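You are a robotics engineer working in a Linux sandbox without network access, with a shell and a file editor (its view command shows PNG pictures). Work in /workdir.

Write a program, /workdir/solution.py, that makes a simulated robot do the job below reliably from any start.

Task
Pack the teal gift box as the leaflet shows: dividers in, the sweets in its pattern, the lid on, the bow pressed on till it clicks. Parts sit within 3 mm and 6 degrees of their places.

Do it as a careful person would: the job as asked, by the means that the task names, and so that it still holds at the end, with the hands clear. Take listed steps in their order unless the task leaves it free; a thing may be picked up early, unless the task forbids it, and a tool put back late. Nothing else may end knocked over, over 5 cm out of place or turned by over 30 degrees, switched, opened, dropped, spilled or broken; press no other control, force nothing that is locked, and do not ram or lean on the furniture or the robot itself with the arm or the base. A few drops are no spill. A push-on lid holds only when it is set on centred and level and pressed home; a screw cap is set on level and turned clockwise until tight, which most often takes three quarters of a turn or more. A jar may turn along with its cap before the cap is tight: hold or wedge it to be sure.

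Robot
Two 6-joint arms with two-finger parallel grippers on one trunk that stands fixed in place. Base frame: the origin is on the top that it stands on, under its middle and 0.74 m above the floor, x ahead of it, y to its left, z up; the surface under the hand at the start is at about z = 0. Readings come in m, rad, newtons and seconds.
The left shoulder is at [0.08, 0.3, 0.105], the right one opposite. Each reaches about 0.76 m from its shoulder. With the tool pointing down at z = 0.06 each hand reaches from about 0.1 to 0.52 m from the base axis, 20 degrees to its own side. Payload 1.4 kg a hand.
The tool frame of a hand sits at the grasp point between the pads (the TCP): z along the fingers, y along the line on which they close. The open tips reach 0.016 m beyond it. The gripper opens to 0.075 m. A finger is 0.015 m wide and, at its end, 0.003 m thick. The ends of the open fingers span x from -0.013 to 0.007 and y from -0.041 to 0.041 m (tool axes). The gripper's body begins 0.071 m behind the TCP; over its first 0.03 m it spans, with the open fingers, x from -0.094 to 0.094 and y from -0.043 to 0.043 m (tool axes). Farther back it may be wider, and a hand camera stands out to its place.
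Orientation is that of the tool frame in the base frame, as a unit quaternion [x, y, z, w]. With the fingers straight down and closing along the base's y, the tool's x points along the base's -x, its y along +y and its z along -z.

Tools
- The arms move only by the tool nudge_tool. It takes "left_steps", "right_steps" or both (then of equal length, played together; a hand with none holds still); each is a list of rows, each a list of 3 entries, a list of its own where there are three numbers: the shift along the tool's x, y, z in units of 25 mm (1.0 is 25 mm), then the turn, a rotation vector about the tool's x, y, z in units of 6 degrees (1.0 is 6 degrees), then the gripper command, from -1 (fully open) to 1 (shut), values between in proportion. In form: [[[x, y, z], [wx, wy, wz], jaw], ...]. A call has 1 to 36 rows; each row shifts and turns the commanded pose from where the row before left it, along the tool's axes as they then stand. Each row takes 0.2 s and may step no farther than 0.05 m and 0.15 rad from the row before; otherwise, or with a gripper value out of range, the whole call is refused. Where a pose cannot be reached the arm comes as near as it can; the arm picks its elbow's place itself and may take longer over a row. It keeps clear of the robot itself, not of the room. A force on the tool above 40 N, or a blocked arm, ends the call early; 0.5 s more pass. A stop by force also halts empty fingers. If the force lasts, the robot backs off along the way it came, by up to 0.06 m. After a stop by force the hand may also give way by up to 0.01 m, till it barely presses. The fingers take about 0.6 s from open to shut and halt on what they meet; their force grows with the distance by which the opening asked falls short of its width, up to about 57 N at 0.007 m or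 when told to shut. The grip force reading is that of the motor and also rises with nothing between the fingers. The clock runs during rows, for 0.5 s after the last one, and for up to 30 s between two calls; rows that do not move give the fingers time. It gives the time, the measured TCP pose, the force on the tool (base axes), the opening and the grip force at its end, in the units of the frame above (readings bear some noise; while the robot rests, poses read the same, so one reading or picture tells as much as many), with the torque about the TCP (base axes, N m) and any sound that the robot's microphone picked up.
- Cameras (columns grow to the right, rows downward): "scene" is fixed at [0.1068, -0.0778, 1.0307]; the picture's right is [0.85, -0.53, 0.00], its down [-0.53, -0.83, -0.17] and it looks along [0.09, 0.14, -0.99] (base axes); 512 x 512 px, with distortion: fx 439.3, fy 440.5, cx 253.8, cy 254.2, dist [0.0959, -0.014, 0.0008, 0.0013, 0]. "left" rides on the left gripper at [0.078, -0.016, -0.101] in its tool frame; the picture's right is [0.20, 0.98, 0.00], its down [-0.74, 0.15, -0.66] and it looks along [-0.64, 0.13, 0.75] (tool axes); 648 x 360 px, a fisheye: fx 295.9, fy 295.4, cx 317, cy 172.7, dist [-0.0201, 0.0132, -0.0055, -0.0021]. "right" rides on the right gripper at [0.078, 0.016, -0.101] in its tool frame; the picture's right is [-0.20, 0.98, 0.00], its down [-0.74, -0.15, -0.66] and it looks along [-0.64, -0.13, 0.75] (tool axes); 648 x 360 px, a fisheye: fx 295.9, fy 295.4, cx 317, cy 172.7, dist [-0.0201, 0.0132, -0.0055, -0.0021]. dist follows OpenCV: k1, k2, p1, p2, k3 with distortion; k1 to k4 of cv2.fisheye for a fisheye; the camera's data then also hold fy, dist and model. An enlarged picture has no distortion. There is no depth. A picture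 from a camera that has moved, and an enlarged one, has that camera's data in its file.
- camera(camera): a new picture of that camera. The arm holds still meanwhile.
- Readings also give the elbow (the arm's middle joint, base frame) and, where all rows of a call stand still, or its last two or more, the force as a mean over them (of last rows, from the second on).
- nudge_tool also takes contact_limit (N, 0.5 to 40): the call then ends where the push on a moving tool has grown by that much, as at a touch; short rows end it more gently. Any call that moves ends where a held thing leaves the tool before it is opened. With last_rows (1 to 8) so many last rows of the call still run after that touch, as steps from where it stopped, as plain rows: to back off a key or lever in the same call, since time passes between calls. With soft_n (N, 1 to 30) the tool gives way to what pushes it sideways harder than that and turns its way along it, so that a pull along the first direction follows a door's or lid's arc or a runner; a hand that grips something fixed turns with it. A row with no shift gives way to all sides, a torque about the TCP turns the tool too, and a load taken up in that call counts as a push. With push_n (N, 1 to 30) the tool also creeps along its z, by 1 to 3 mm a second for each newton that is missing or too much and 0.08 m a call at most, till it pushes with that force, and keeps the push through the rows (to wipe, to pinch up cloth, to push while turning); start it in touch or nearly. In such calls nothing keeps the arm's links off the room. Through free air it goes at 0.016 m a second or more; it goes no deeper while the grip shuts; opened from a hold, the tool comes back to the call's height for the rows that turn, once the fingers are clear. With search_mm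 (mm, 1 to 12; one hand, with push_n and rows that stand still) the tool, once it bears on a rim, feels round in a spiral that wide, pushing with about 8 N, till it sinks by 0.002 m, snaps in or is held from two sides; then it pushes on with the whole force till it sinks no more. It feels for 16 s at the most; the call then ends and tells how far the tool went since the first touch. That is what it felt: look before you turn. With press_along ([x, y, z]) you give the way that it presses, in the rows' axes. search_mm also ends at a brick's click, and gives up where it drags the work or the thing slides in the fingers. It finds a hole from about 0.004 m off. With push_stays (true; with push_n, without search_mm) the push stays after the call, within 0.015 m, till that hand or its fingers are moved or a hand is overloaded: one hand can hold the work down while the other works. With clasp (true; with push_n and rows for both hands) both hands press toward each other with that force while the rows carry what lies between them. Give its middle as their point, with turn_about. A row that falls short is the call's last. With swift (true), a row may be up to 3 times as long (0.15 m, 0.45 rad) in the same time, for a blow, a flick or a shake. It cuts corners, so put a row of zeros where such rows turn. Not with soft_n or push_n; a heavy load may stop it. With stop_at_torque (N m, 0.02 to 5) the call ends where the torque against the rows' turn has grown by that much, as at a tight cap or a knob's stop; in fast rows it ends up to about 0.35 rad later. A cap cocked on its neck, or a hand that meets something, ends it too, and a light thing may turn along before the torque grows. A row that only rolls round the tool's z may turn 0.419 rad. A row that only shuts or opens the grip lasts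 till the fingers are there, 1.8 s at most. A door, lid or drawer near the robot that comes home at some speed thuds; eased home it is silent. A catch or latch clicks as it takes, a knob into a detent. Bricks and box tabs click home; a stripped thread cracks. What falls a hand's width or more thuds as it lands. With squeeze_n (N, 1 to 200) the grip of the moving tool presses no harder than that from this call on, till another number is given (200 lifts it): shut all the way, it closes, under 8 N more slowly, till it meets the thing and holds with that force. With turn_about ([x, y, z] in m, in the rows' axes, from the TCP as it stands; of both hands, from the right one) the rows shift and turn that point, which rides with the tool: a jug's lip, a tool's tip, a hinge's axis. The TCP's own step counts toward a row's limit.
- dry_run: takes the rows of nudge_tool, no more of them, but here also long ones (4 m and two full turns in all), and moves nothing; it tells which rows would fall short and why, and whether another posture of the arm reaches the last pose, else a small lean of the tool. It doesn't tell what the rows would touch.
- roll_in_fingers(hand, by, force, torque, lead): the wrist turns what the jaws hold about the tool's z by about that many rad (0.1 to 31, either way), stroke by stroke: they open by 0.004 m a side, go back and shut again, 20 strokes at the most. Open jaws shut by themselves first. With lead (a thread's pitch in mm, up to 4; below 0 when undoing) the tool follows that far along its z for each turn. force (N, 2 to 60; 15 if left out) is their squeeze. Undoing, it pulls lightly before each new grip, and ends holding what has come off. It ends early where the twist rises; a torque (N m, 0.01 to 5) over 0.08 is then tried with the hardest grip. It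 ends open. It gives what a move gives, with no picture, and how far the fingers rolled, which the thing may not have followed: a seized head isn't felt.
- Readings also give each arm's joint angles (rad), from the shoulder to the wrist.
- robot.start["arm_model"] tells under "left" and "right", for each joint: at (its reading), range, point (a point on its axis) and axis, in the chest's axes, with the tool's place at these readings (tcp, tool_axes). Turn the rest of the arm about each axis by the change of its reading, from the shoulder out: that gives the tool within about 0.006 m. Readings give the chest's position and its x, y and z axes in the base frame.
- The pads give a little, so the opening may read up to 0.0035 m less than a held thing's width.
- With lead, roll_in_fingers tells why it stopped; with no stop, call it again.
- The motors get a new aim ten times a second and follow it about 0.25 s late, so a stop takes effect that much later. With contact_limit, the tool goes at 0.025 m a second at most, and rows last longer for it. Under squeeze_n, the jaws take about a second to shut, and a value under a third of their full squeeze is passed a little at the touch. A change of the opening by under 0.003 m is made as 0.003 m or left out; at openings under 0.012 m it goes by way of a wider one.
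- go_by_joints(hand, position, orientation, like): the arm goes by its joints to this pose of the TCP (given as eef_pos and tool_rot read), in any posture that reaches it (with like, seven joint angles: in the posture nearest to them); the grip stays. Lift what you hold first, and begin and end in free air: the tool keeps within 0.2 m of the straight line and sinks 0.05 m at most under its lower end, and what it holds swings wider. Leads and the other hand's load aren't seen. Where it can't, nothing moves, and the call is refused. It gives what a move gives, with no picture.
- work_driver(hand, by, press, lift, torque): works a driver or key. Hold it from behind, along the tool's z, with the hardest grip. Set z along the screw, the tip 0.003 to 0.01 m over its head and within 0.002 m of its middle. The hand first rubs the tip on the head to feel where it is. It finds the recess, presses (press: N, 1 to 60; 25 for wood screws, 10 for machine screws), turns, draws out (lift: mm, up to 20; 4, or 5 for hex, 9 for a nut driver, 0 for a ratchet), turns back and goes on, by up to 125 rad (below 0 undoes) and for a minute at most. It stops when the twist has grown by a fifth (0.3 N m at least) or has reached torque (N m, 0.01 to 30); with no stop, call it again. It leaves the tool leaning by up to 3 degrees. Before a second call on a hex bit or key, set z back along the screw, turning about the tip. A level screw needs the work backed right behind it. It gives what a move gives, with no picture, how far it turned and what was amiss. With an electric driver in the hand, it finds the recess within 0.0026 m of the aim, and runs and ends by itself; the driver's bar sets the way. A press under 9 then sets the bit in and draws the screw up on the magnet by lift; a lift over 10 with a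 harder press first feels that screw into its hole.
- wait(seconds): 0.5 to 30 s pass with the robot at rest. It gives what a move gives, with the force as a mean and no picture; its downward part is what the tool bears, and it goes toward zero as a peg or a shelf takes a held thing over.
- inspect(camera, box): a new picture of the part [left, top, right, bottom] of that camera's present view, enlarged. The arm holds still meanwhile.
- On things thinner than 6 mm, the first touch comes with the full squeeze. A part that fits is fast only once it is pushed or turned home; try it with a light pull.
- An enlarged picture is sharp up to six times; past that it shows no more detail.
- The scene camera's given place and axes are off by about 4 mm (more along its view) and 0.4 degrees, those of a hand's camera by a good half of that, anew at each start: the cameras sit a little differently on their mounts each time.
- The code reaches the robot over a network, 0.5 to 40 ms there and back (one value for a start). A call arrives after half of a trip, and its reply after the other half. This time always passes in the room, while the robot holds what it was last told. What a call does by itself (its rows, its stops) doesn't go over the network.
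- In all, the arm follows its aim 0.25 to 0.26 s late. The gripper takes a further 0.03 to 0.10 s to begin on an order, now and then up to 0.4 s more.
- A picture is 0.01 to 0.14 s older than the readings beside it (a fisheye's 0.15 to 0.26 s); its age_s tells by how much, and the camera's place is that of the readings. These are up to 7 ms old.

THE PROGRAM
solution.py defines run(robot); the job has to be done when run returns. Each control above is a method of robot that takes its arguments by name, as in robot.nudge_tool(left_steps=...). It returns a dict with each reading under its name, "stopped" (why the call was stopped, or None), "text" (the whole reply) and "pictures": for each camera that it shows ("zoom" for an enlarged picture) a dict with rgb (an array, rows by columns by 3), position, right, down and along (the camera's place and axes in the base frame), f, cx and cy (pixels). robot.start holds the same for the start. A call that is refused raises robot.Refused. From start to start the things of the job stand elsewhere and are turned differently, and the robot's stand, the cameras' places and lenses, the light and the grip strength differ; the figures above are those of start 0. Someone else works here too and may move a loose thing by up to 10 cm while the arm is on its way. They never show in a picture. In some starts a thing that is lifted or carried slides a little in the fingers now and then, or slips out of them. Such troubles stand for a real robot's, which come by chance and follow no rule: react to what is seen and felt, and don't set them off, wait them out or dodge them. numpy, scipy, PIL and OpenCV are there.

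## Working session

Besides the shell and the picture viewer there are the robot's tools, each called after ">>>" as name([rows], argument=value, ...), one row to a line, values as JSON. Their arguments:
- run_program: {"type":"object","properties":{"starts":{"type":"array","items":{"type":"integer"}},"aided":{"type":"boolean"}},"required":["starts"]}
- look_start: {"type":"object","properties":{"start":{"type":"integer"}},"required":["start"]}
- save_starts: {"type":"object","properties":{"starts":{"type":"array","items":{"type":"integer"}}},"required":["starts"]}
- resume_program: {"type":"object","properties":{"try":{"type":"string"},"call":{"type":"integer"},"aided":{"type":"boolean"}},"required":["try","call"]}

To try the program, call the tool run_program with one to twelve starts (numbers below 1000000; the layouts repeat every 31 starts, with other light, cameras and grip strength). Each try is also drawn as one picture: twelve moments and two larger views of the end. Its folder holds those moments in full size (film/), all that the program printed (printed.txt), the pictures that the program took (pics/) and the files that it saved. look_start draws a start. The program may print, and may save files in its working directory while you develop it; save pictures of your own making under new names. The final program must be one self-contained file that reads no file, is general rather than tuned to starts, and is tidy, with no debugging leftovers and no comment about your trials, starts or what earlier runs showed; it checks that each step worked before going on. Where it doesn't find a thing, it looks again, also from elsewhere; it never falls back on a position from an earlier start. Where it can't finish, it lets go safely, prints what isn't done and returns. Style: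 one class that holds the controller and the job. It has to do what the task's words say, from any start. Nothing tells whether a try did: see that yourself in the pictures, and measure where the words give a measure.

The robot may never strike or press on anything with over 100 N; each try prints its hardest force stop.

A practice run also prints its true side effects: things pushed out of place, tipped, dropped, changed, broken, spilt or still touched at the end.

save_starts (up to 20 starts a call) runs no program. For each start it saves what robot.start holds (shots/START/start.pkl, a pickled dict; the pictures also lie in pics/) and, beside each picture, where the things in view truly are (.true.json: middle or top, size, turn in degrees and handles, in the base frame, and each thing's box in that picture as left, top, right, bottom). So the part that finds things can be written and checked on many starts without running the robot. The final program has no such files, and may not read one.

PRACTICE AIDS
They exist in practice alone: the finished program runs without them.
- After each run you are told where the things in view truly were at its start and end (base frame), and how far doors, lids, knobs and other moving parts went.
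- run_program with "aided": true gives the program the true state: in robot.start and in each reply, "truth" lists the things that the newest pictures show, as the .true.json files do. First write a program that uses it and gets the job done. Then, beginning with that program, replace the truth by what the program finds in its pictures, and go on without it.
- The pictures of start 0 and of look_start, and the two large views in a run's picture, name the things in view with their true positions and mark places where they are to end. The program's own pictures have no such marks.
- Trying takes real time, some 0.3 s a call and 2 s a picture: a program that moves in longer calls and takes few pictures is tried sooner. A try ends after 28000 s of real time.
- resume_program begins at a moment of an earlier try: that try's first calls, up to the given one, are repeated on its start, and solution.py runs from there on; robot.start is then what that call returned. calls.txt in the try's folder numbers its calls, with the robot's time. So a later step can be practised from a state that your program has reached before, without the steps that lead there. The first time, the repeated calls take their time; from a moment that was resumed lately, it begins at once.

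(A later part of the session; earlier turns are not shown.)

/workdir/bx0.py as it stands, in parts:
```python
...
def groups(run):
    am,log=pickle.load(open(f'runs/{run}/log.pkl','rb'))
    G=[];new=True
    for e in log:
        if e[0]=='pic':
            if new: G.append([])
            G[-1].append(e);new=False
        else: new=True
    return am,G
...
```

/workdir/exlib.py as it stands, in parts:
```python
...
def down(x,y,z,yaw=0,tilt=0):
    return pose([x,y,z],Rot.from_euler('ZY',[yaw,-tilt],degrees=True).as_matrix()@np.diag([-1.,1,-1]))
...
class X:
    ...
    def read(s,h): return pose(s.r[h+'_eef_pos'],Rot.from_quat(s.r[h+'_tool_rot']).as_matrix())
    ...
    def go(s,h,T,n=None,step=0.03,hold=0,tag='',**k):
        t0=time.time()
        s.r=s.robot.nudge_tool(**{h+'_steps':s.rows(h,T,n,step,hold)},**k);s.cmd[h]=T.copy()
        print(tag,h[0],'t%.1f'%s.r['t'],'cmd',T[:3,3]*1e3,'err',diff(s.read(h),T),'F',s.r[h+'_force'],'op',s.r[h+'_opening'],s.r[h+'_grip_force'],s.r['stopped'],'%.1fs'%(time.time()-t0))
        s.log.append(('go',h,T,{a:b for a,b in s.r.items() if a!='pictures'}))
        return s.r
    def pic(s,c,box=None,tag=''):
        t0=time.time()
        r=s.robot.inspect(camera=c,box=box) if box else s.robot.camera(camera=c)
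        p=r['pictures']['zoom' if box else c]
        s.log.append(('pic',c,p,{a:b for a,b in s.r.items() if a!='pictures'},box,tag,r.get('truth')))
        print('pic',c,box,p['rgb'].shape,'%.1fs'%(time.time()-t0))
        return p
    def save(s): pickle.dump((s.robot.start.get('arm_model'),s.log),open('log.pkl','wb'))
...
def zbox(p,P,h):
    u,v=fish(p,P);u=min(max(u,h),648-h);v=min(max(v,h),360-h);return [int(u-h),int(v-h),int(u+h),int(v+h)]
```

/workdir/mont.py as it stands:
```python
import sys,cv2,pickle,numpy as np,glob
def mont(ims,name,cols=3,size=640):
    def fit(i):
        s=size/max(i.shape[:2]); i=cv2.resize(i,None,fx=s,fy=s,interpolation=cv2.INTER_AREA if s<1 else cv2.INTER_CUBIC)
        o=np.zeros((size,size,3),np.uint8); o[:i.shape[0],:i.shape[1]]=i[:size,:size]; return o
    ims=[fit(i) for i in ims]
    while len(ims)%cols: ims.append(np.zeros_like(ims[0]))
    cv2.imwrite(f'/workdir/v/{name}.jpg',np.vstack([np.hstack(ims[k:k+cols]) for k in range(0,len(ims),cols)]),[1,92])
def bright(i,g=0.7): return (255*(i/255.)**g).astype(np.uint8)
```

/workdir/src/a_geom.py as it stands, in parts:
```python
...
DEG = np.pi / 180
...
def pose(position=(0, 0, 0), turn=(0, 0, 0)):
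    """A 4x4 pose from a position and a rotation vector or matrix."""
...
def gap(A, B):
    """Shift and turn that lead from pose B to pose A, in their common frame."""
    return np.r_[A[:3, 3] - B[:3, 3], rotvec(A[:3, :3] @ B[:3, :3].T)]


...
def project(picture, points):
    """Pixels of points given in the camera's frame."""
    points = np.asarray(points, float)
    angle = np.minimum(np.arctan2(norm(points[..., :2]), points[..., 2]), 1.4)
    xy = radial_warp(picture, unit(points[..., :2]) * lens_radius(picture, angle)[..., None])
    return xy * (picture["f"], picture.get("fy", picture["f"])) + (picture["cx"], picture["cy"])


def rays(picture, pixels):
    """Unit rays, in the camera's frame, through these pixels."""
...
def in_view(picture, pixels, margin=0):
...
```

View /workdir/v/a.jpg

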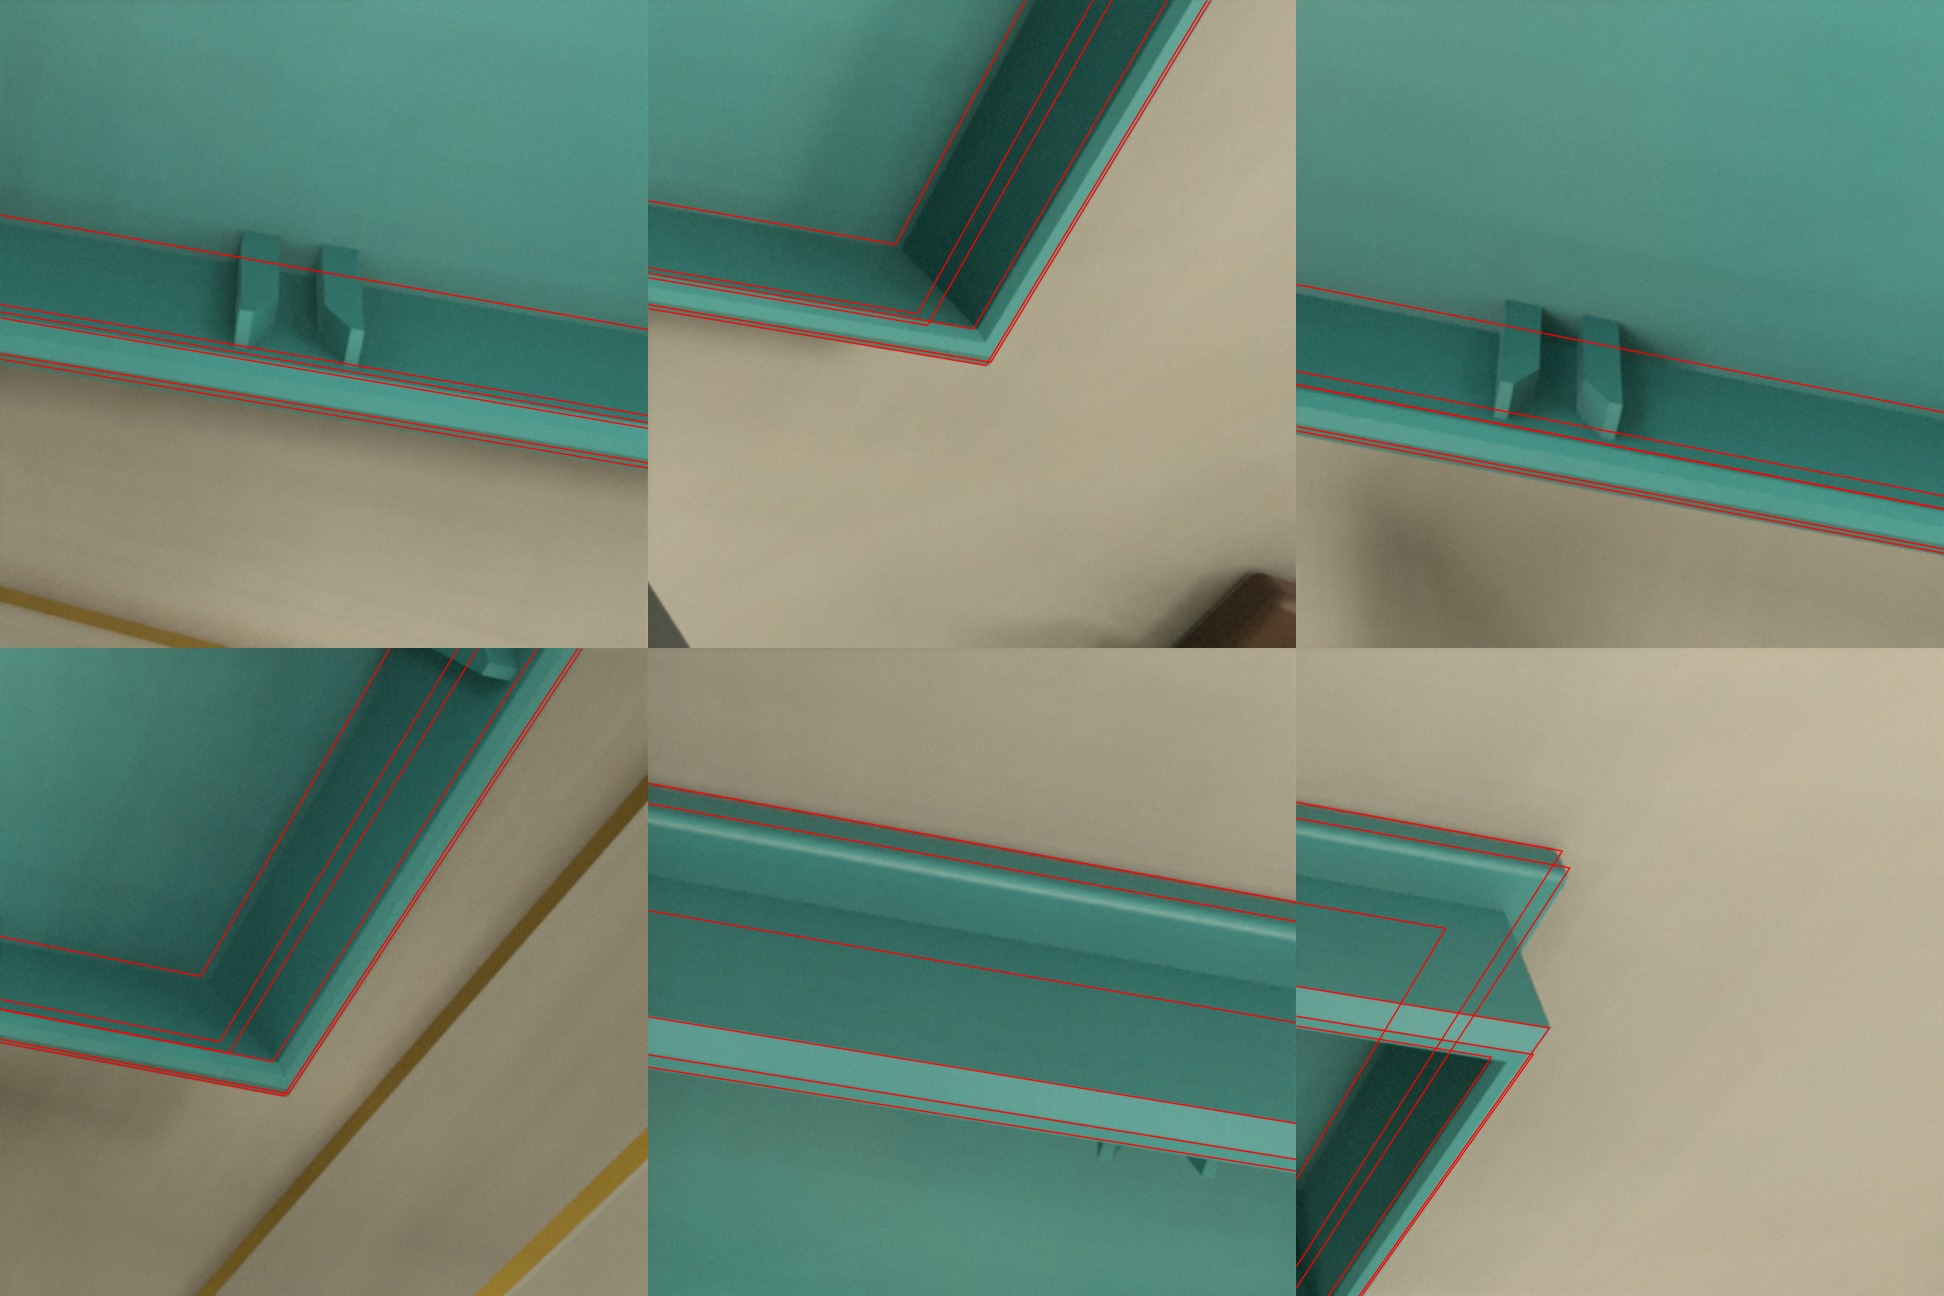

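```bash
cd /workdir; cat > t2.py <<'E'
exec(open('bx0.py').read())
def shift(a,b):
    a=cv2.GaussianBlur(a,(0,0),1.5);b=cv2.GaussianBlur(b,(0,0),1.5)
    W=np.eye(2,3,dtype=np.float32)
    try: cc,W=cv2.findTransformECC(a,b,W,cv2.MOTION_TRANSLATION,(3,100,1e-6),None,1)
    except Exception: return None
    gx,gy=np.gradient(a);M=np.array([[(gx*gx).mean(),(gx*gy).mean()],[(gx*gy).mean(),(gy*gy).mean()]]);ev=np.linalg.eigvalsh(M)
    return W[:,2] if cc>0.98 and ev[0]>0.25*ev[1] and ev[0]>1 else None
for run in ['005_start2']:
  for gr in groups(run)[1]:
    f=gr[0][2]
    print('--')
    for e in gr[1:]:
        z=e[2]
        v,u=np.mgrid[:360,:648].astype(np.float32);uv=project(z,rays(f,np.stack([u,v],-1))).astype(np.float32)
        zi=cv2.GaussianBlur(z['rgb'][...,1].astype(np.float32),(0,0),0.6*z['f']/f['f'])
        w=cv2.remap(zi,uv,None,cv2.INTER_LINEAR);ok=in_view(z,uv,3)
        out=[]
        for y in range(0,320,20):
            for x in range(0,610,20):
                if ok[y:y+40,x:x+40].all():
                    s=shift(f['rgb'][y:y+40,x:x+40,1].astype(np.float32),w[y:y+40,x:x+40])
                    if s is not None: out.append([x+20,y+20,*s])
        if out:
            o=np.array(out);print(e[4],len(o),'mean',o.mean(0),'sd',o[:,2:].std(0), 'slope',[round(np.polyfit(o[:,k],o[:,2+k],1)[0]*100,2) for k in(0,1)] if len(o)>10 else '')
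E
python3 t2.py 2>&1 | grep -v Warn
```

```text
--
[144, 0, 504, 360] 25 mean [353.6  195.2    0.13   0.24] sd [0.38 0.3 ] slope [np.float64(-0.26), np.float64(0.1)]
[273, 36, 363, 126] 1 mean [300.    60.     1.1    0.98] sd [0. 0.] slope 
[415, 75, 505, 165] 3 mean [466.67 113.33   0.2    0.07] sd [0.05 0.09] slope 
--
[144, 0, 504, 360] 24 mean [333.33 218.33   0.22   0.21] sd [0.22 0.27] slope [np.float64(-0.1), np.float64(-0.0)]
[282, 29, 372, 119] 1 mean [320.    60.     1.05   0.73] sd [0. 0.] slope 
--
[144, 0, 504, 360] 33 mean [363.64 215.15   0.2    0.2 ] sd [0.27 0.32] slope [np.float64(-0.14), np.float64(-0.02)]
[405, 41, 495, 131] 1 mean [440.   100.     0.03   0.36] sd [0. 0.] slope 
--
[144, 0, 504, 360] 34 mean [337.06 185.29   0.81   0.26] sd [1.13 0.22] slope [np.float64(0.67), np.float64(-0.02)]
--
[144, 0, 504, 360] 34 mean [345.88 223.53   0.19   0.32] sd [0.22 0.22] slope [np.float64(-0.07), np.float64(-0.05)]
[238, 62, 328, 152] 2 mean [290.   100.     0.26   0.72] sd [0.14 0.15] slope 
--
[144, 0, 504, 360] 25 mean [331.2  247.2    0.37   0.31] sd [0.27 0.3 ] slope [np.float64(-0.1), np.float64(-0.13)]
[266, 82, 356, 172] 1 mean [320.   120.     0.79   0.8 ] sd [0. 0.] slope 
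--
[144, 0, 504, 360] 27 mean [339.26 241.48   0.29   0.49] sd [0.14 0.46] slope [np.float64(0.04), np.float64(-0.45)]
--
[144, 0, 504, 360] 40 mean [329.   153.     0.27   0.19] sd [0.28 0.34] slope [np.float64(-0.15), np.float64(0.07)]
[274, 43, 364, 133] 2 mean [300.    90.     0.99   0.41] sd [0.   0.19] slope 
--
[144, 0, 504, 360] 39 mean [327.69 197.95   0.21   0.17] sd [0.25 0.18] slope [np.float64(-0.02), np.float64(0.05)]
```

```bash
cd /workdir
cat > e3.py <<'E'
def run(robot):
    x=X(robot)
    x.go('right',down(.36,-.05,.12,10,30),hold=4)
    x.pic('right');x.pic('right');x.pic('right',[144,0,504,360]);x.pic('right',[144,0,504,360]);x.pic('right',[74,0,574,360])
    for u in (60,160,260,360,460):
        for v in (0,110): x.pic('right',[u,v,u+120,v+120])
    x.pic('right')
    x.go('right',down(.30,-.3,.12,0))
    rng=np.random.default_rng(0)
    a=np.radians(12);u=np.array([np.cos(a),np.sin(a),0]);v=np.array([-u[1],u[0],0]);c=np.array([.213,.071,0])
    for h,base,yaws in (('left',np.array([.06,.3]),[-150,-120,-78,-40,12,40]),('right',np.array([.06,-.3]),[-30,12,50,102,140])):
        for k in range(22):
            yaw=yaws[(k*len(yaws))//22]+rng.uniform(-10,10); tilt=rng.choice([0,0,10,20])
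            if yaw<-100 or yaw>120: tilt=0
            d=np.array([np.cos(np.radians(yaw)),np.sin(np.radians(yaw)),0]); z=rng.uniform(.065,.1)
            p=c+rng.uniform(-.04,.04,3)*[1,1,0]+d*(-.02-tilt*.003)
            x.go(h,down(p[0],p[1],z,yaw,tilt),hold=2); x.pic(h,tag='cal');x.pic(h,[94,0,554,360],tag='cal')
        if h=='left':
            x.go(h,down(.25,.3,.12,0))
            for j in (-1,-.5,0,.5,1):
                x.jaw[h]=j;x.go(h,x.cmd[h],n=4);x.pic(h,[144,0,504,360],tag='fing');x.pic(h,[214,60,434,280],tag='fing')
    x.go(h,down(.2,-.4,.12,0))
    for j in (-1,-.5,0,.5,1):
        x.jaw[h]=j;x.go(h,x.cmd[h],n=4);x.pic(h,[144,0,504,360],tag='fing');x.pic(h,[214,60,434,280],tag='fing')
    x.save()
E
cat exlib.py e3.py > solution.py
```

```text
(no output)
```

>>> run_program(starts=[2,33], aided=true)

```text
start 2: the program ran to its end; ended at 110 s after 182 calls; force stops 0; side effects: none; picture: runs/006_start2/film.png
truly, at the start (base frame, m): teal gift box middle [0.213, 0.071, 0.013], turned -168.0 degrees; long divider middle [0.32, 0.321, 0.017], turned -87.0 degrees; long divider middle [0.355, 0.323, 0.017], turned -87.0 degrees; short divider middle [0.39, 0.325, 0.017], turned -87.0 degrees; short divider middle [0.424, 0.327, 0.017], turned -87.0 degrees; short divider middle [0.459, 0.329, 0.017], turned -87.0 degrees; chocolate sweet middle [0.314, -0.169, 0.019], turned -80.0 degrees; chocolate sweet middle [0.324, -0.228, 0.019], turned -43.0 degrees; chocolate sweet middle [0.335, -0.287, 0.019], turned -6.0 degrees; chocolate sweet middle [0.345, -0.346, 0.019], turned 31.0 degrees; coconut sweet middle [0.373, -0.159, 0.019], turned -43.0 degrees; coconut sweet middle [0.384, -0.218, 0.019], turned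 -6.0 degrees; coconut sweet middle [0.394, -0.277, 0.019], turned 31.0 degrees; coconut sweet middle [0.404, -0.336, 0.019], turned 68.0 degrees; pink sweet middle [0.432, -0.148, 0.019], turned -6.0 degrees; pink sweet middle [0.443, -0.208, 0.019], turned 31.0 degrees
truly, at the end (base frame, m): teal gift box middle [0.213, 0.071, 0.013], turned -168.0 degrees; long divider middle [0.32, 0.321, 0.017], turned -87.0 degrees; long divider middle [0.355, 0.323, 0.017], turned -87.0 degrees; short divider middle [0.39, 0.325, 0.017], turned -87.0 degrees; short divider middle [0.424, 0.327, 0.017], turned -87.0 degrees; short divider middle [0.459, 0.329, 0.017], turned -87.0 degrees; chocolate sweet middle [0.314, -0.169, 0.019], turned -80.0 degrees; chocolate sweet middle [0.324, -0.228, 0.019], turned -43.0 degrees; chocolate sweet middle [0.335, -0.287, 0.019], turned -6.0 degrees; chocolate sweet middle [0.345, -0.346, 0.019], turned 31.0 degrees; coconut sweet middle [0.373, -0.159, 0.019], turned -43.0 degrees; coconut sweet middle [0.384, -0.218, 0.019], turned -6.0 degrees; coconut sweet middle [0.394, -0.277, 0.019], turned 31.0 degrees; coconut sweet middle [0.404, -0.336, 0.019], turned 68.0 degrees; pink sweet middle [0.432, -0.148, 0.019], turned -6.0 degrees; pink sweet middle [0.443, -0.208, 0.019], turned 31.0 degrees
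48, 648, 3) 1.0s
 r t89.1 cmd [183.84  69.93  78.58] err [ 31.76 -17.73  -9.48   2.92   3.55   7.96] F [-1.8, -5.6, -2.0] op 0.075 0.0 None 1.0s
pic right None (360, 648, 3) 1.0s
pic right [94, 0, 554, 360] (648, 648, 3) 1.0s
 r t90.5 cmd [214.22  84.31  95.57] err [ 27.38 -13.51 -10.67   2.47   3.47   8.42] F [-3.4, -6.3, -3.0] op 0.075 0.1 None 0.8s
pic right None (360, 648, 3) 1.1s
pic right [94, 0, 554, 360] (648, 648, 3) 1.1s
 r t93.0 cmd [195.64  90.    67.57] err [ 29.56 -15.9  -15.27   1.24   3.94   7.07] F [2.5, 2.9, 1.7] op 0.075 0.1 None 1.2s
pic right None (360, 648, 3) 1.4s
pic right [94, 0, 554, 360] (648, 648, 3) 0.9s
 r t94.6 cmd [242.2   43.57  70.72] err [ 30.7   -8.47 -19.22   1.13   4.1    7.65] F [2.0, 4.3, -0.1] op 0.075 0.1 None 0.8s
pic right None (360, 648, 3) 1.1s
pic right [94, 0, 554, 360] (648, 648, 3) 1.0s
 r t96.1 cmd [195.56  64.23  92.64] err [ 32.74 -17.13 -21.84   0.83   4.22   7.76] F [-0.2, -0.9, -3.3] op 0.075 0.0 None 0.7s
pic right None (360, 648, 3) 1.1s
pic right [94, 0, 554, 360] (648, 648, 3) 0.9s
 r t97.7 cmd [268.71  34.5   82.11] err [ 31.59  -6.3  -15.51   1.94   3.61   7.46] F [-3.0, -4.7, -1.3] op 0.075 0.0 None 0.8s
pic right None (360, 648, 3) 1.0s
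pic right [94, 0, 554, 360] (648, 648, 3) 0.9s
 r t102.2 cmd [ 200. -400.  120.] err [ 93.7   -9.2  -31.1    1.95   3.1    8.49] F [-4.7, 3.3, -2.9] op 0.075 0.1 None 1.9s
 r t103.5 cmd [ 200. -400.  120.] err [ 93.5   -9.5  -30.6    1.95   3.1    8.49] F [-3.3, 2.2, -1.7] op 0.075 0.1 None 1.2s
pic right [144, 0, 504, 360] (648, 648, 3) 1.1s
pic right [214, 60, 434, 280] (648, 648, 3) 1.0s
 r t105.1 cmd [ 200. -400.  120.] err [ 93.7   -9.5  -30.5    1.95   3.1    8.49] F [-2.8, 1.4, -2.2] op 0.056 0.0 None 0.7s
pic right [144, 0, 504, 360] (648, 648, 3) 1.1s
pic right [214, 60, 434, 280] (648, 648, 3) 0.9s
 r t106.8 cmd [ 200. -400.  120.] err [ 93.5   -9.8  -30.5    1.84   3.1    7.92] F [-3.7, 1.5, -0.9] op 0.038 0.0 None 0.8s
pic right [144, 0, 504, 360] (648, 648, 3) 1.0s
pic right [214, 60, 434, 280] (648, 648, 3) 0.9s
 r t108.4 cmd [ 200. -400.  120.] err [ 93.4   -9.8  -30.4    1.84   3.1    7.8 ] F [-4.2, 1.9, -1.4] op 0.019 0.0 None 0.8s
pic right [144, 0, 504, 360] (648, 648, 3) 1.2s
pic right [214, 60, 434, 280] (648, 648, 3) 0.9s
 r t110.1 cmd [ 200. -400.  120.] err [ 93.5   -9.8  -30.4    1.84   3.1    7.92] F [-2.3, 1.5, -1.5] op 0.0 44.2 None 0.8s
pic right [144, 0, 504, 360] (648, 648, 3) 1.1s
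pic right [214, 60, 434, 280] (648, 648, 3) 0.9s

start 33: the program ran to its end; ended at 106 s after 182 calls; force stops 0; side effects: none; picture: runs/006_start33/film.png
truly, at the start (base frame, m): teal gift box middle [0.213, 0.071, 0.013], turned -168.0 degrees; long divider middle [0.32, 0.321, 0.017], turned -87.0 degrees; long divider middle [0.355, 0.323, 0.017], turned -87.0 degrees; short divider middle [0.39, 0.325, 0.017], turned -87.0 degrees; short divider middle [0.424, 0.327, 0.017], turned -87.0 degrees; short divider middle [0.459, 0.329, 0.017], turned -87.0 degrees; chocolate sweet middle [0.314, -0.169, 0.019], turned -80.0 degrees; chocolate sweet middle [0.324, -0.228, 0.019], turned -43.0 degrees; chocolate sweet middle [0.335, -0.287, 0.019], turned -6.0 degrees; chocolate sweet middle [0.345, -0.346, 0.019], turned 31.0 degrees; coconut sweet middle [0.373, -0.159, 0.019], turned -43.0 degrees; coconut sweet middle [0.384, -0.218, 0.019], turned -6.0 degrees; coconut sweet middle [0.394, -0.277, 0.019], turned 31.0 degrees; coconut sweet middle [0.404, -0.336, 0.019], turned 68.0 degrees; pink sweet middle [0.432, -0.148, 0.019], turned -6.0 degrees; pink sweet middle [0.443, -0.208, 0.019], turned 31.0 degrees
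truly, at the end (base frame, m): teal gift box middle [0.213, 0.071, 0.013], turned -168.0 degrees; long divider middle [0.32, 0.321, 0.017], turned -87.0 degrees; long divider middle [0.355, 0.323, 0.017], turned -87.0 degrees; short divider middle [0.39, 0.325, 0.017], turned -87.0 degrees; short divider middle [0.424, 0.327, 0.017], turned -87.0 degrees; short divider middle [0.459, 0.329, 0.017], turned -87.0 degrees; chocolate sweet middle [0.314, -0.169, 0.019], turned -80.0 degrees; chocolate sweet middle [0.324, -0.228, 0.019], turned -43.0 degrees; chocolate sweet middle [0.335, -0.287, 0.019], turned -6.0 degrees; chocolate sweet middle [0.345, -0.346, 0.019], turned 31.0 degrees; coconut sweet middle [0.373, -0.159, 0.019], turned -43.0 degrees; coconut sweet middle [0.384, -0.218, 0.019], turned -6.0 degrees; coconut sweet middle [0.394, -0.277, 0.019], turned 31.0 degrees; coconut sweet middle [0.404, -0.336, 0.019], turned 68.0 degrees; pink sweet middle [0.432, -0.148, 0.019], turned -6.0 degrees; pink sweet middle [0.443, -0.208, 0.019], turned 31.0 degrees
(648, 648, 3) 0.9s
 r t85.4 cmd [183.84  69.93  78.58] err [ 29.36 -17.13  -9.98   2.48   3.73   7.71] F [-1.4, -6.5, -0.8] op 0.075 0.1 None 1.1s
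pic right None (360, 648, 3) 1.2s
pic right [94, 0, 554, 360] (648, 648, 3) 1.1s
 r t86.8 cmd [214.22  84.31  95.57] err [ 26.88 -12.81 -11.17   2.73   3.25   8.33] F [-3.5, -7.3, -1.9] op 0.075 0.1 None 0.8s
pic right None (360, 648, 3) 1.0s
pic right [94, 0, 554, 360] (648, 648, 3) 1.1s
 r t89.2 cmd [195.64  90.    67.57] err [ 27.66 -16.7  -15.97   1.21   3.83   6.96] F [2.4, 5.4, 0.2] op 0.075 0.0 None 1.2s
pic right None (360, 648, 3) 1.2s
pic right [94, 0, 554, 360] (648, 648, 3) 0.9s
 r t90.7 cmd [242.2   43.57  70.72] err [ 29.9   -8.27 -20.32   0.88   4.07   7.18] F [1.3, 4.0, -0.6] op 0.075 0.0 None 0.8s
pic right None (360, 648, 3) 1.2s
pic right [94, 0, 554, 360] (648, 648, 3) 1.0s
 r t92.1 cmd [195.56  64.23  92.64] err [ 32.54 -17.13 -20.74   1.18   3.84   7.65] F [0.8, 1.7, -1.8] op 0.075 0.2 None 0.7s
pic right None (360, 648, 3) 1.1s
pic right [94, 0, 554, 360] (648, 648, 3) 1.0s
 r t93.6 cmd [268.71  34.5   82.11] err [ 30.99  -6.4  -14.11   2.12   3.43   7.35] F [-3.2, -3.4, -1.0] op 0.075 0.0 None 0.8s
pic right None (360, 648, 3) 1.2s
pic right [94, 0, 554, 360] (648, 648, 3) 0.9s
 r t98.0 cmd [ 200. -400.  120.] err [ 93.1   -9.   -30.2    2.06   2.87   8.37] F [0.3, 1.8, -1.5] op 0.075 0.1 None 2.1s
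 r t99.3 cmd [ 200. -400.  120.] err [ 93.2   -9.1  -30.2    2.06   2.87   8.37] F [-3.0, 1.2, -0.8] op 0.075 0.0 None 1.3s
pic right [144, 0, 504, 360] (648, 648, 3) 1.1s
pic right [214, 60, 434, 280] (648, 648, 3) 1.0s
 r t100.9 cmd [ 200. -400.  120.] err [ 93.2   -9.8  -30.1    1.95   2.98   8.03] F [-2.7, 1.9, -0.3] op 0.0561 0.0 None 0.8s
pic right [144, 0, 504, 360] (648, 648, 3) 1.1s
pic right [214, 60, 434, 280] (648, 648, 3) 1.0s
 r t102.4 cmd [ 200. -400.  120.] err [ 93.2   -9.9  -30.1    1.95   2.98   8.03] F [-3.3, 2.0, -1.7] op 0.0381 0.3 None 0.8s
pic right [144, 0, 504, 360] (648, 648, 3) 1.2s
pic right [214, 60, 434, 280] (648, 648, 3) 0.9s
 r t104.0 cmd [ 200. -400.  120.] err [ 93.2  -10.   -30.1    1.95   2.98   8.03] F [-3.8, 1.3, -1.2] op 0.0189 0.0 None 0.8s
pic right [144, 0, 504, 360] (648, 648, 3) 1.3s
pic right [214, 60, 434, 280] (648, 648, 3) 0.8s
 r t105.5 cmd [ 200. -400.  120.] err [ 93.3  -10.   -30.1    1.95   2.98   8.03] F [-2.8, 1.5, -0.8] op 0.0 44.7 None 0.8s
pic right [144, 0, 504, 360] (648, 648, 3) 1.1s
pic right [214, 60, 434, 280] (648, 648, 3) 1.0s
```

```bash
cd /workdir; cat > t3.py <<'E'
exec(open('bx0.py').read())
am,log=pickle.load(open('runs/006_start2/log.pkl','rb'))
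last={}
for e in log:
    if e[0]=='go':
        h=e[1];r=e[3];T=pose(r[h+'_eef_pos'],Rotation.from_quat(r[h+'_tool_rot']).as_matrix());d=gap(T,e[2]);d=np.r_[d[:3]*1e3,d[3:]/DEG]
        extra=[l for l in r['text'].split('\n') if not l.startswith(('left_','right_','t:','chest')) and 'joints allow' not in l]
        if extra or np.abs(d-last.get(h,d*0)).max()>9: print(h,r['t'],e[2][:3,3],d,r[h+'_joint angles'],extra,r['stopped'])
        last[h]=d
exec(open('t2.py').read().split('for run')[0])
for run in ['006_start2','006_start33']:
  gr=groups(run)[1][0]
  def cmp(f,z):
        H,W=f['rgb'].shape[:2]
        v,u=np.mgrid[:H,:W].astype(np.float32);uv=project(z,rays(f,np.stack([u,v],-1))).astype(np.float32)
        zi=cv2.GaussianBlur(z['rgb'][...,1].astype(np.float32),(0,0),0.6*z['f']/f['f'])
        w=cv2.remap(zi,uv,None,cv2.INTER_LINEAR);ok=in_view(z,uv,3)
        out=[]
        for y in range(0,H-40,20):
            for x in range(0,W-40,20):
                if ok[y:y+40,x:x+40].all():
                    s=shift(f['rgb'][y:y+40,x:x+40,1].astype(np.float32),w[y:y+40,x:x+40])
                    if s is not None: out.append([x+20,y+20,*s])
        if out:
            o=np.array(out);return len(o),np.median(o,0),o[:,2:].std(0)
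  print('fish vs fish',cmp(gr[0][2],gr[1][2]),cmp(gr[0][2],gr[-1][2]),'zoom vs zoom',cmp(gr[2][2],gr[3][2]))
  for e in gr[4:-1]: print(e[4],e[2]['f'],'fish',cmp(gr[1][2],e[2]),'| wide',cmp(gr[3][2],e[2]))
E
python3 t3.py 2>&1 | grep -v Warn
```

```text
right 62.4 [0.13 0.12 0.07] [ 0.78 -8.33  6.84  0.68  0.05  1.72] [1.433, 0.679, 0.0, 1.091, 1.518, 1.88, 2.046] ['right hand out of reach, approached as far as the arm can: row 2 (row 2: joint 4, 6 at its end (1 is at the shoulder); short by 0.009 m and 0.017 rad)'] None
right 66.5 [0.11 0.15 0.1 ] [ 24.27 -28.96  -2.85   2.18   3.92   7.7 ] [1.393, 0.656, 0.0, 1.052, 1.529, 1.824, 1.916] ['right hand out of reach, approached as far as the arm can: row 2 (row 2: joint 4 at its end (1 is at the shoulder); short by 0.005 m and 0.017 rad)'] None
right 69.1 [0.18 0.03 0.07] [ 34.95 -15.61 -11.15   2.31   2.93   7.53] [1.011, 0.473, 0.0, 1.527, 1.14, 1.506, 0.553] [] None
right 71.0 [0.1  0.09 0.1 ] [ 30.57 -29.87 -11.33   1.23   4.16   7.86] [1.37, 0.298, 0.0, 1.616, 1.068, 1.806, 1.089] [] None
right 72.6 [0.16 0.1  0.08] [ 26.69 -20.47  -7.34   2.4    2.99   7.59] [1.187, 0.501, 0.0, 1.389, 1.126, 1.639, 0.887] [] None
right 87.3 [ 0.26 -0.01  0.09] [ 39.69  -6.57 -18.68   2.29   3.34   7.49] [0.866, 0.408, 0.0, 1.539, 1.122, 1.349, -1.061] [] None
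right 89.1 [0.18 0.07 0.08] [ 31.76 -17.73  -9.48   2.92   3.55   7.96] [1.204, 0.555, 0.0, 1.325, 1.243, 1.494, -0.799] [] None
right 97.7 [0.27 0.03 0.08] [ 31.59  -6.3  -15.51   1.94   3.61   7.46] [1.018, 0.525, 0.0, 1.381, 1.244, 1.501, -1.663] [] None
right 102.2 [ 0.2  -0.4   0.12] [ 93.7   -9.2  -31.1    1.95   3.1    8.49] [-0.361, 0.159, 0.0, 1.808, 1.237, 1.562, -0.508] [] None
fish vs fish (137, array([300., 160.,  -0.,   0.]), array([0.06, 0.07])) (139, array([300.  , 160.  ,  -0.02,   0.01]), array([0.07, 0.07])) zoom vs zoom (175, array([320., 360.,   0.,   0.]), array([0.04, 0.03]))
[74, 0, 574, 360] 218.3 fish (53, array([400.  , 240.  ,   0.13,   0.1 ]), array([0.18, 0.33])) | wide (77, array([400.  , 480.  ,  -0.08,  -0.26]), array([0.26, 0.19]))
[60, 0, 180, 120] 653.3 fish (1, array([100.  ,  20.  ,  -0.3 ,  -0.43]), array([0., 0.])) | wide (4, array([ 50.  , 220.  ,   0.6 ,   0.47]), array([0.24, 0.26]))
[60, 110, 180, 230] 882.8 fish (1, array([100.  , 140.  ,  -0.45,  -0.08]), array([0., 0.])) | wide (1, array([ 60.  , 240.  ,   1.81,  -0.2 ]), array([0., 0.]))
[160, 0, 280, 120] 1124.3 fish None | wide (1, array([100.  , 120.  ,   0.05,   0.09]), array([0., 0.]))
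[160, 110, 280, 230] 1363.2 fish (1, array([260.  , 160.  ,   1.05,   2.58]), array([0., 0.])) | wide (2, array([210.  , 280.  ,   0.49,   0.08]), array([0.17, 0.18]))
[260, 0, 380, 120] 1298.5 fish None | wide None
[260, 110, 380, 230] 1546.3 fish (2, array([320.  , 190.  ,   0.53,   0.7 ]), array([0.  , 0.05])) | wide None
[360, 0, 480, 120] 1109.7 fish None | wide None
[360, 110, 480, 230] 1340.5 fish None | wide (6, array([410.  , 260.  ,   0.41,   0.37]), array([0.05, 0.24]))
[460, 0, 580, 120] 621.1 fish (2, array([550.  , 120.  ,  -0.08,   0.31]), array([0.02, 0.14])) | wide None
[460, 110, 580, 230] 848.7 fish (2, array([520.  , 170.  ,   0.12,   0.61]), array([0.09, 0.48])) | wide (5, array([620.  , 360.  ,   0.18,   0.04]), array([0.08, 0.35]))
fish vs fish (120, array([300.  , 170.  ,   0.01,   0.01]), array([0.05, 0.06])) (119, array([300.  , 160.  ,   0.  ,   0.01]), array([0.06, 0.07])) zoom vs zoom (163, array([320.  , 400.  ,   0.  ,   0.01]), array([0.06, 0.06]))
[74, 0, 574, 360] 218.3 fish (52, array([390. , 240. ,   0.1,   0.1]), array([0.2 , 0.19])) | wide (69, array([380.  , 460.  ,  -0.14,  -0.28]), array([0.26, 0.34]))
[60, 0, 180, 120] 653.3 fish (2, array([130.  ,  50.  ,   0.14,  -0.09]), array([0.55, 0.31])) | wide (2, array([ 50.  , 240.  ,  -0.23,   0.74]), array([0.32, 0.04]))
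[60, 110, 180, 230] 882.8 fish None | wide (1, array([ 60. , 240. ,   0.6,  -0. ]), array([0., 0.]))
[160, 0, 280, 120] 1124.3 fish None | wide (1, array([100.  , 120.  ,   0.32,   0.07]), array([0., 0.]))
[160, 110, 280, 230] 1363.2 fish (1, array([260.  , 160.  ,   1.23,   2.07]), array([0., 0.])) | wide (4, array([210.  , 290.  ,   0.47,   0.14]), array([0.19, 0.17]))
[260, 0, 380, 120] 1298.5 fish None | wide None
[260, 110, 380, 230] 1546.3 fish (4, array([310.  , 190.  ,   0.53,   0.63]), array([0.03, 0.03])) | wide (1, array([300.  , 320.  ,   0.24,   0.16]), array([0., 0.]))
[360, 0, 480, 120] 1109.7 fish None | wide None
[360, 110, 480, 230] 1340.5 fish None | wide (1, array([460.  , 260.  ,   0.78,   0.45]), array([0., 0.]))
[460, 0, 580, 120] 621.1 fish (3, array([560.  , 100.  ,  -0.23,   0.16]), array([0.11, 0.1 ])) | wide None
[460, 110, 580, 230] 848.7 fish (2, array([540.  , 190.  ,   0.22,   0.43]), array([0.  , 0.37])) | wide (5, array([620.  , 400.  ,   0.18,  -0.01]), array([0.09, 0.12]))
```

```bash
cd /workdir
python3 - <<'E'
import re
s=open('/workdir/bx0.py').read()
s=s.replace("            if new: G.append([])\n","            e[2]['cx']-=.5;e[2]['cy']-=.5\n            if new: G.append([])\n")
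open('/workdir/bx0.py','w').write(s)
E
python3 -c "
exec(open('bx0.py').read())
from mont import *
G=[g for g in groups('006_start2')[1] if g[0][5]=='fing']
print([(g[0][3]['left_opening'],g[0][3]['right_opening']) for g in G], [(G[0][k][2]['f'],G[0][k][2]['cx'],G[0][k][2]['cy']) for k in (0,1)])
def grid(i):
    i=bright(np.clip(i[...,::-1]*1.3,0,255),0.7).copy()
    for k in range(0,648,50):
        for j in range(0,648,50): cv2.circle(i,(k,j),1,(0,0,255) if k%100==0 and j%100==0 else (255,0,0),-1)
    return i
mont([grid(G[k][j][2]['rgb']) for k,j in [(0,0),(2,0),(4,0),(0,1),(3,1),(8,1)]],'a',3,648)
"
```

```text
[(0.075, 0.075), (0.056, 0.075), (0.038, 0.075), (0.019, 0.075), (0.0, 0.075), (0.0, 0.075), (0.0, 0.056), (0.0, 0.038), (0.0, 0.019), (0.0, 0.0)] [(379.4, 305.7, 304.8), (777.7, 300.6, 332.2)]
```

View /workdir/v/a.jpg

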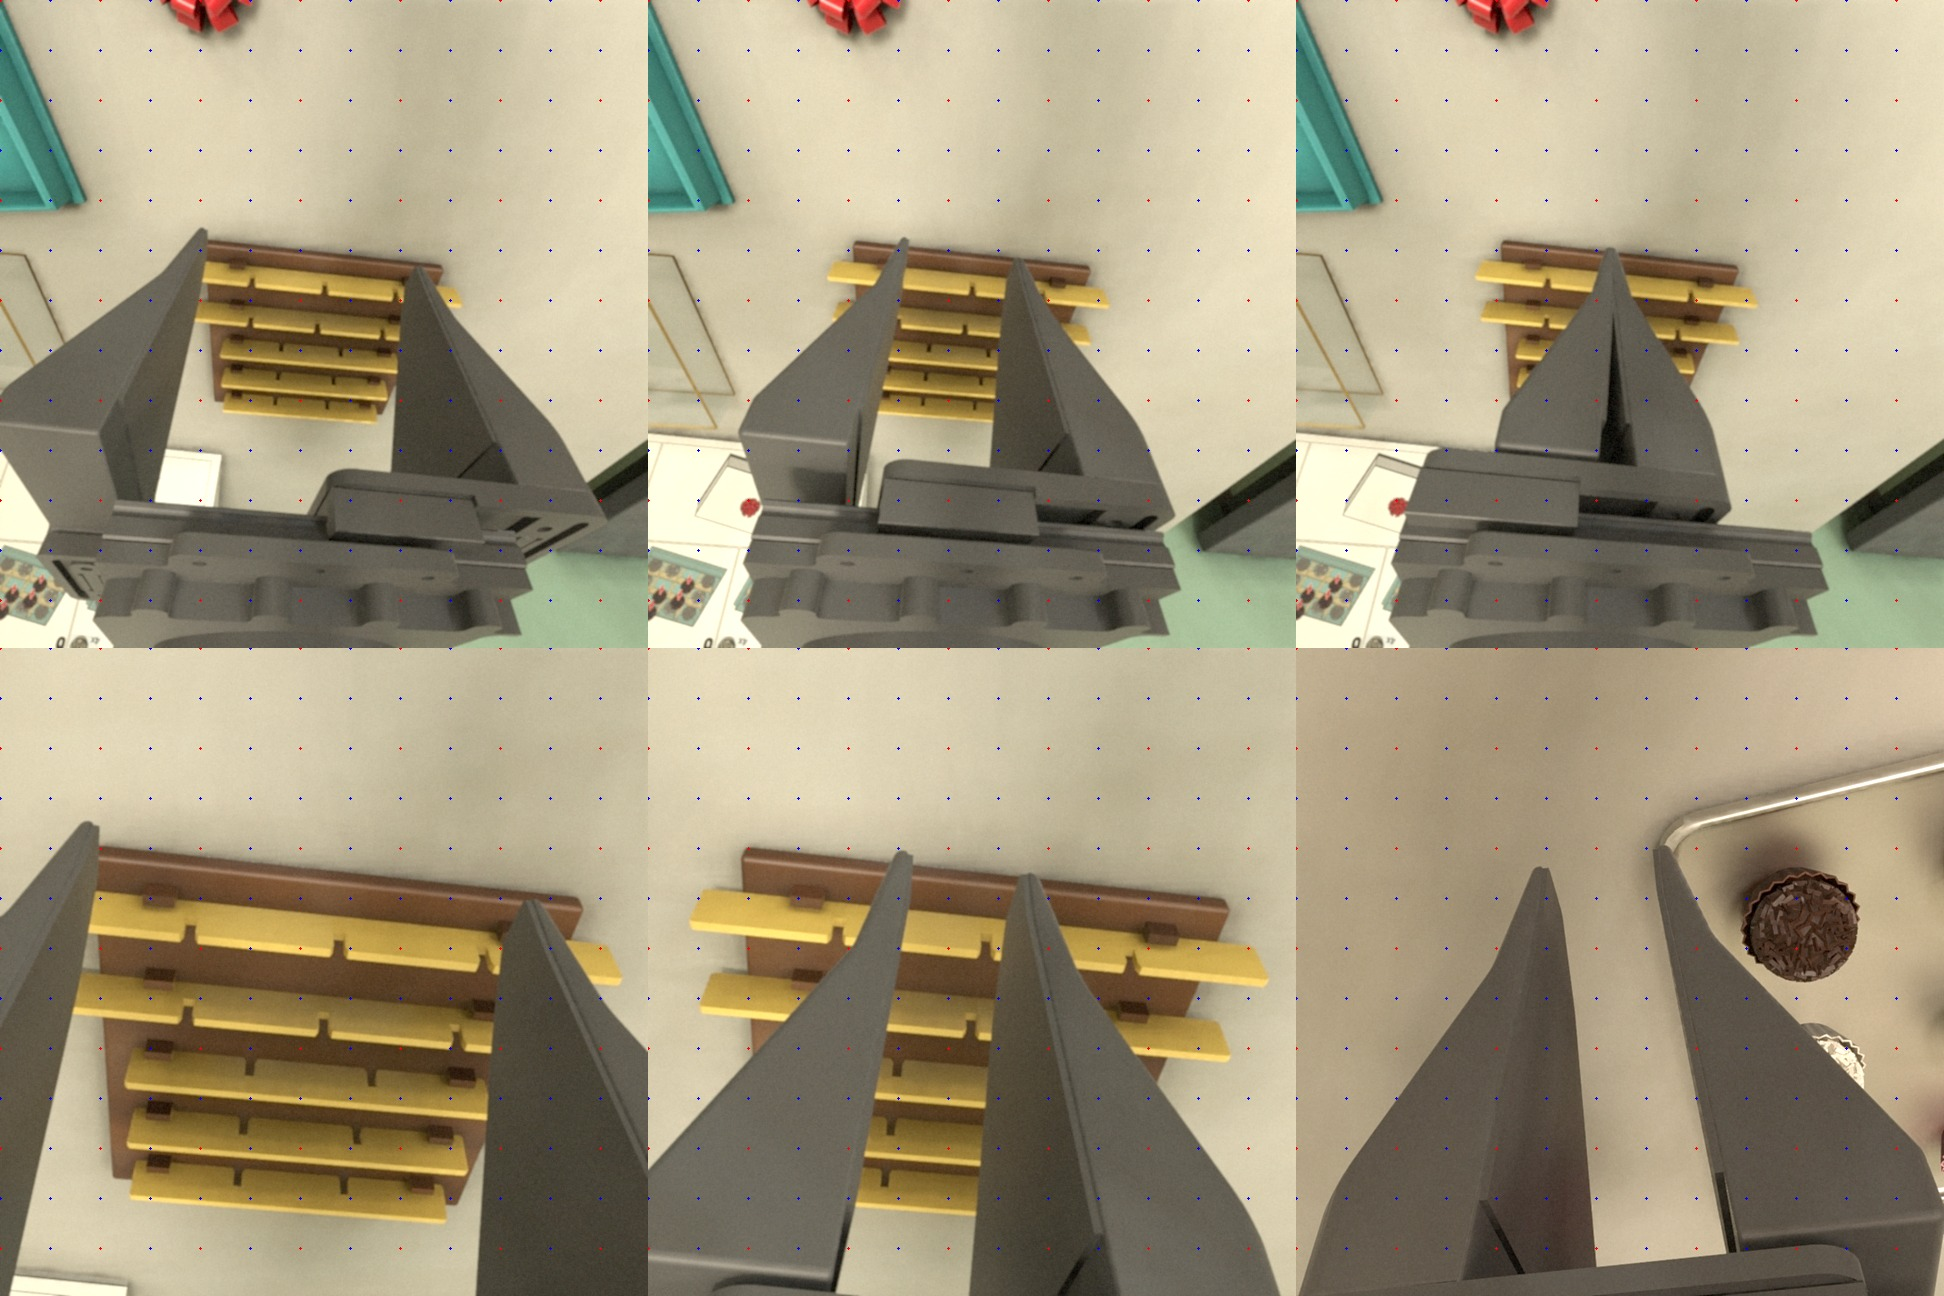

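```bash
cd /workdir; cat > e4.py <<'E'
def run(robot):
    x=X(robot)
    x.go('left',down(.31,.11,.125,-32),hold=2)
    x.go('right',down(.22,-.1,.11,50,30))
    x.go('right',down(.24,-.01,.085,58,48),hold=3)
    for yaw in (-32,13,-122):
        x.jaw['left']=0.2
        x.go('left',down(.31,.11,.115,yaw),hold=3)
        p=x.pic('right',tag='side');x.pic('right',zbox(p,[.31,.11,.135],60),tag='side');x.pic('left',[214,60,434,280],tag='side')
    x.go('right',down(.22,-.15,.11,50,30))
    x.go('left',down(.30,.11,.115,-20))
    for T in (down(.33,.06,.10,-20,15),down(.42,.04,.10,-35,10),down(.40,.05,.10,-80,0),down(.425,.03,.07,-80,0),down(.425,.03,.07,10,0)):
        x.go('left',T,hold=3);x.pic('left',tag='lid');x.pic('left',[94,0,554,360],tag='lid')
    x.go('left',down(.30,.3,.115,0))
    x.pic('scene',tag='bow')
    for T in (down(.2,.33,.07,17,0),down(.17,.33,.07,17,25)):
        x.go('left',T,hold=3);p=x.pic('left',tag='bow')
        c=p['rgb'].astype(int);m=(c[...,0]>3*c[...,1])&(c[...,0]>50);m[250:]=0;v,u=np.nonzero(m)
        if len(u):
            u,v=int(np.median(u)),max(55,int(np.median(v)));x.pic('left',[u-55,v-55,u+55,v+55],tag='bow')
    x.save()
E
cat exlib.py e4.py > solution.py
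```

```text
(no output)
```

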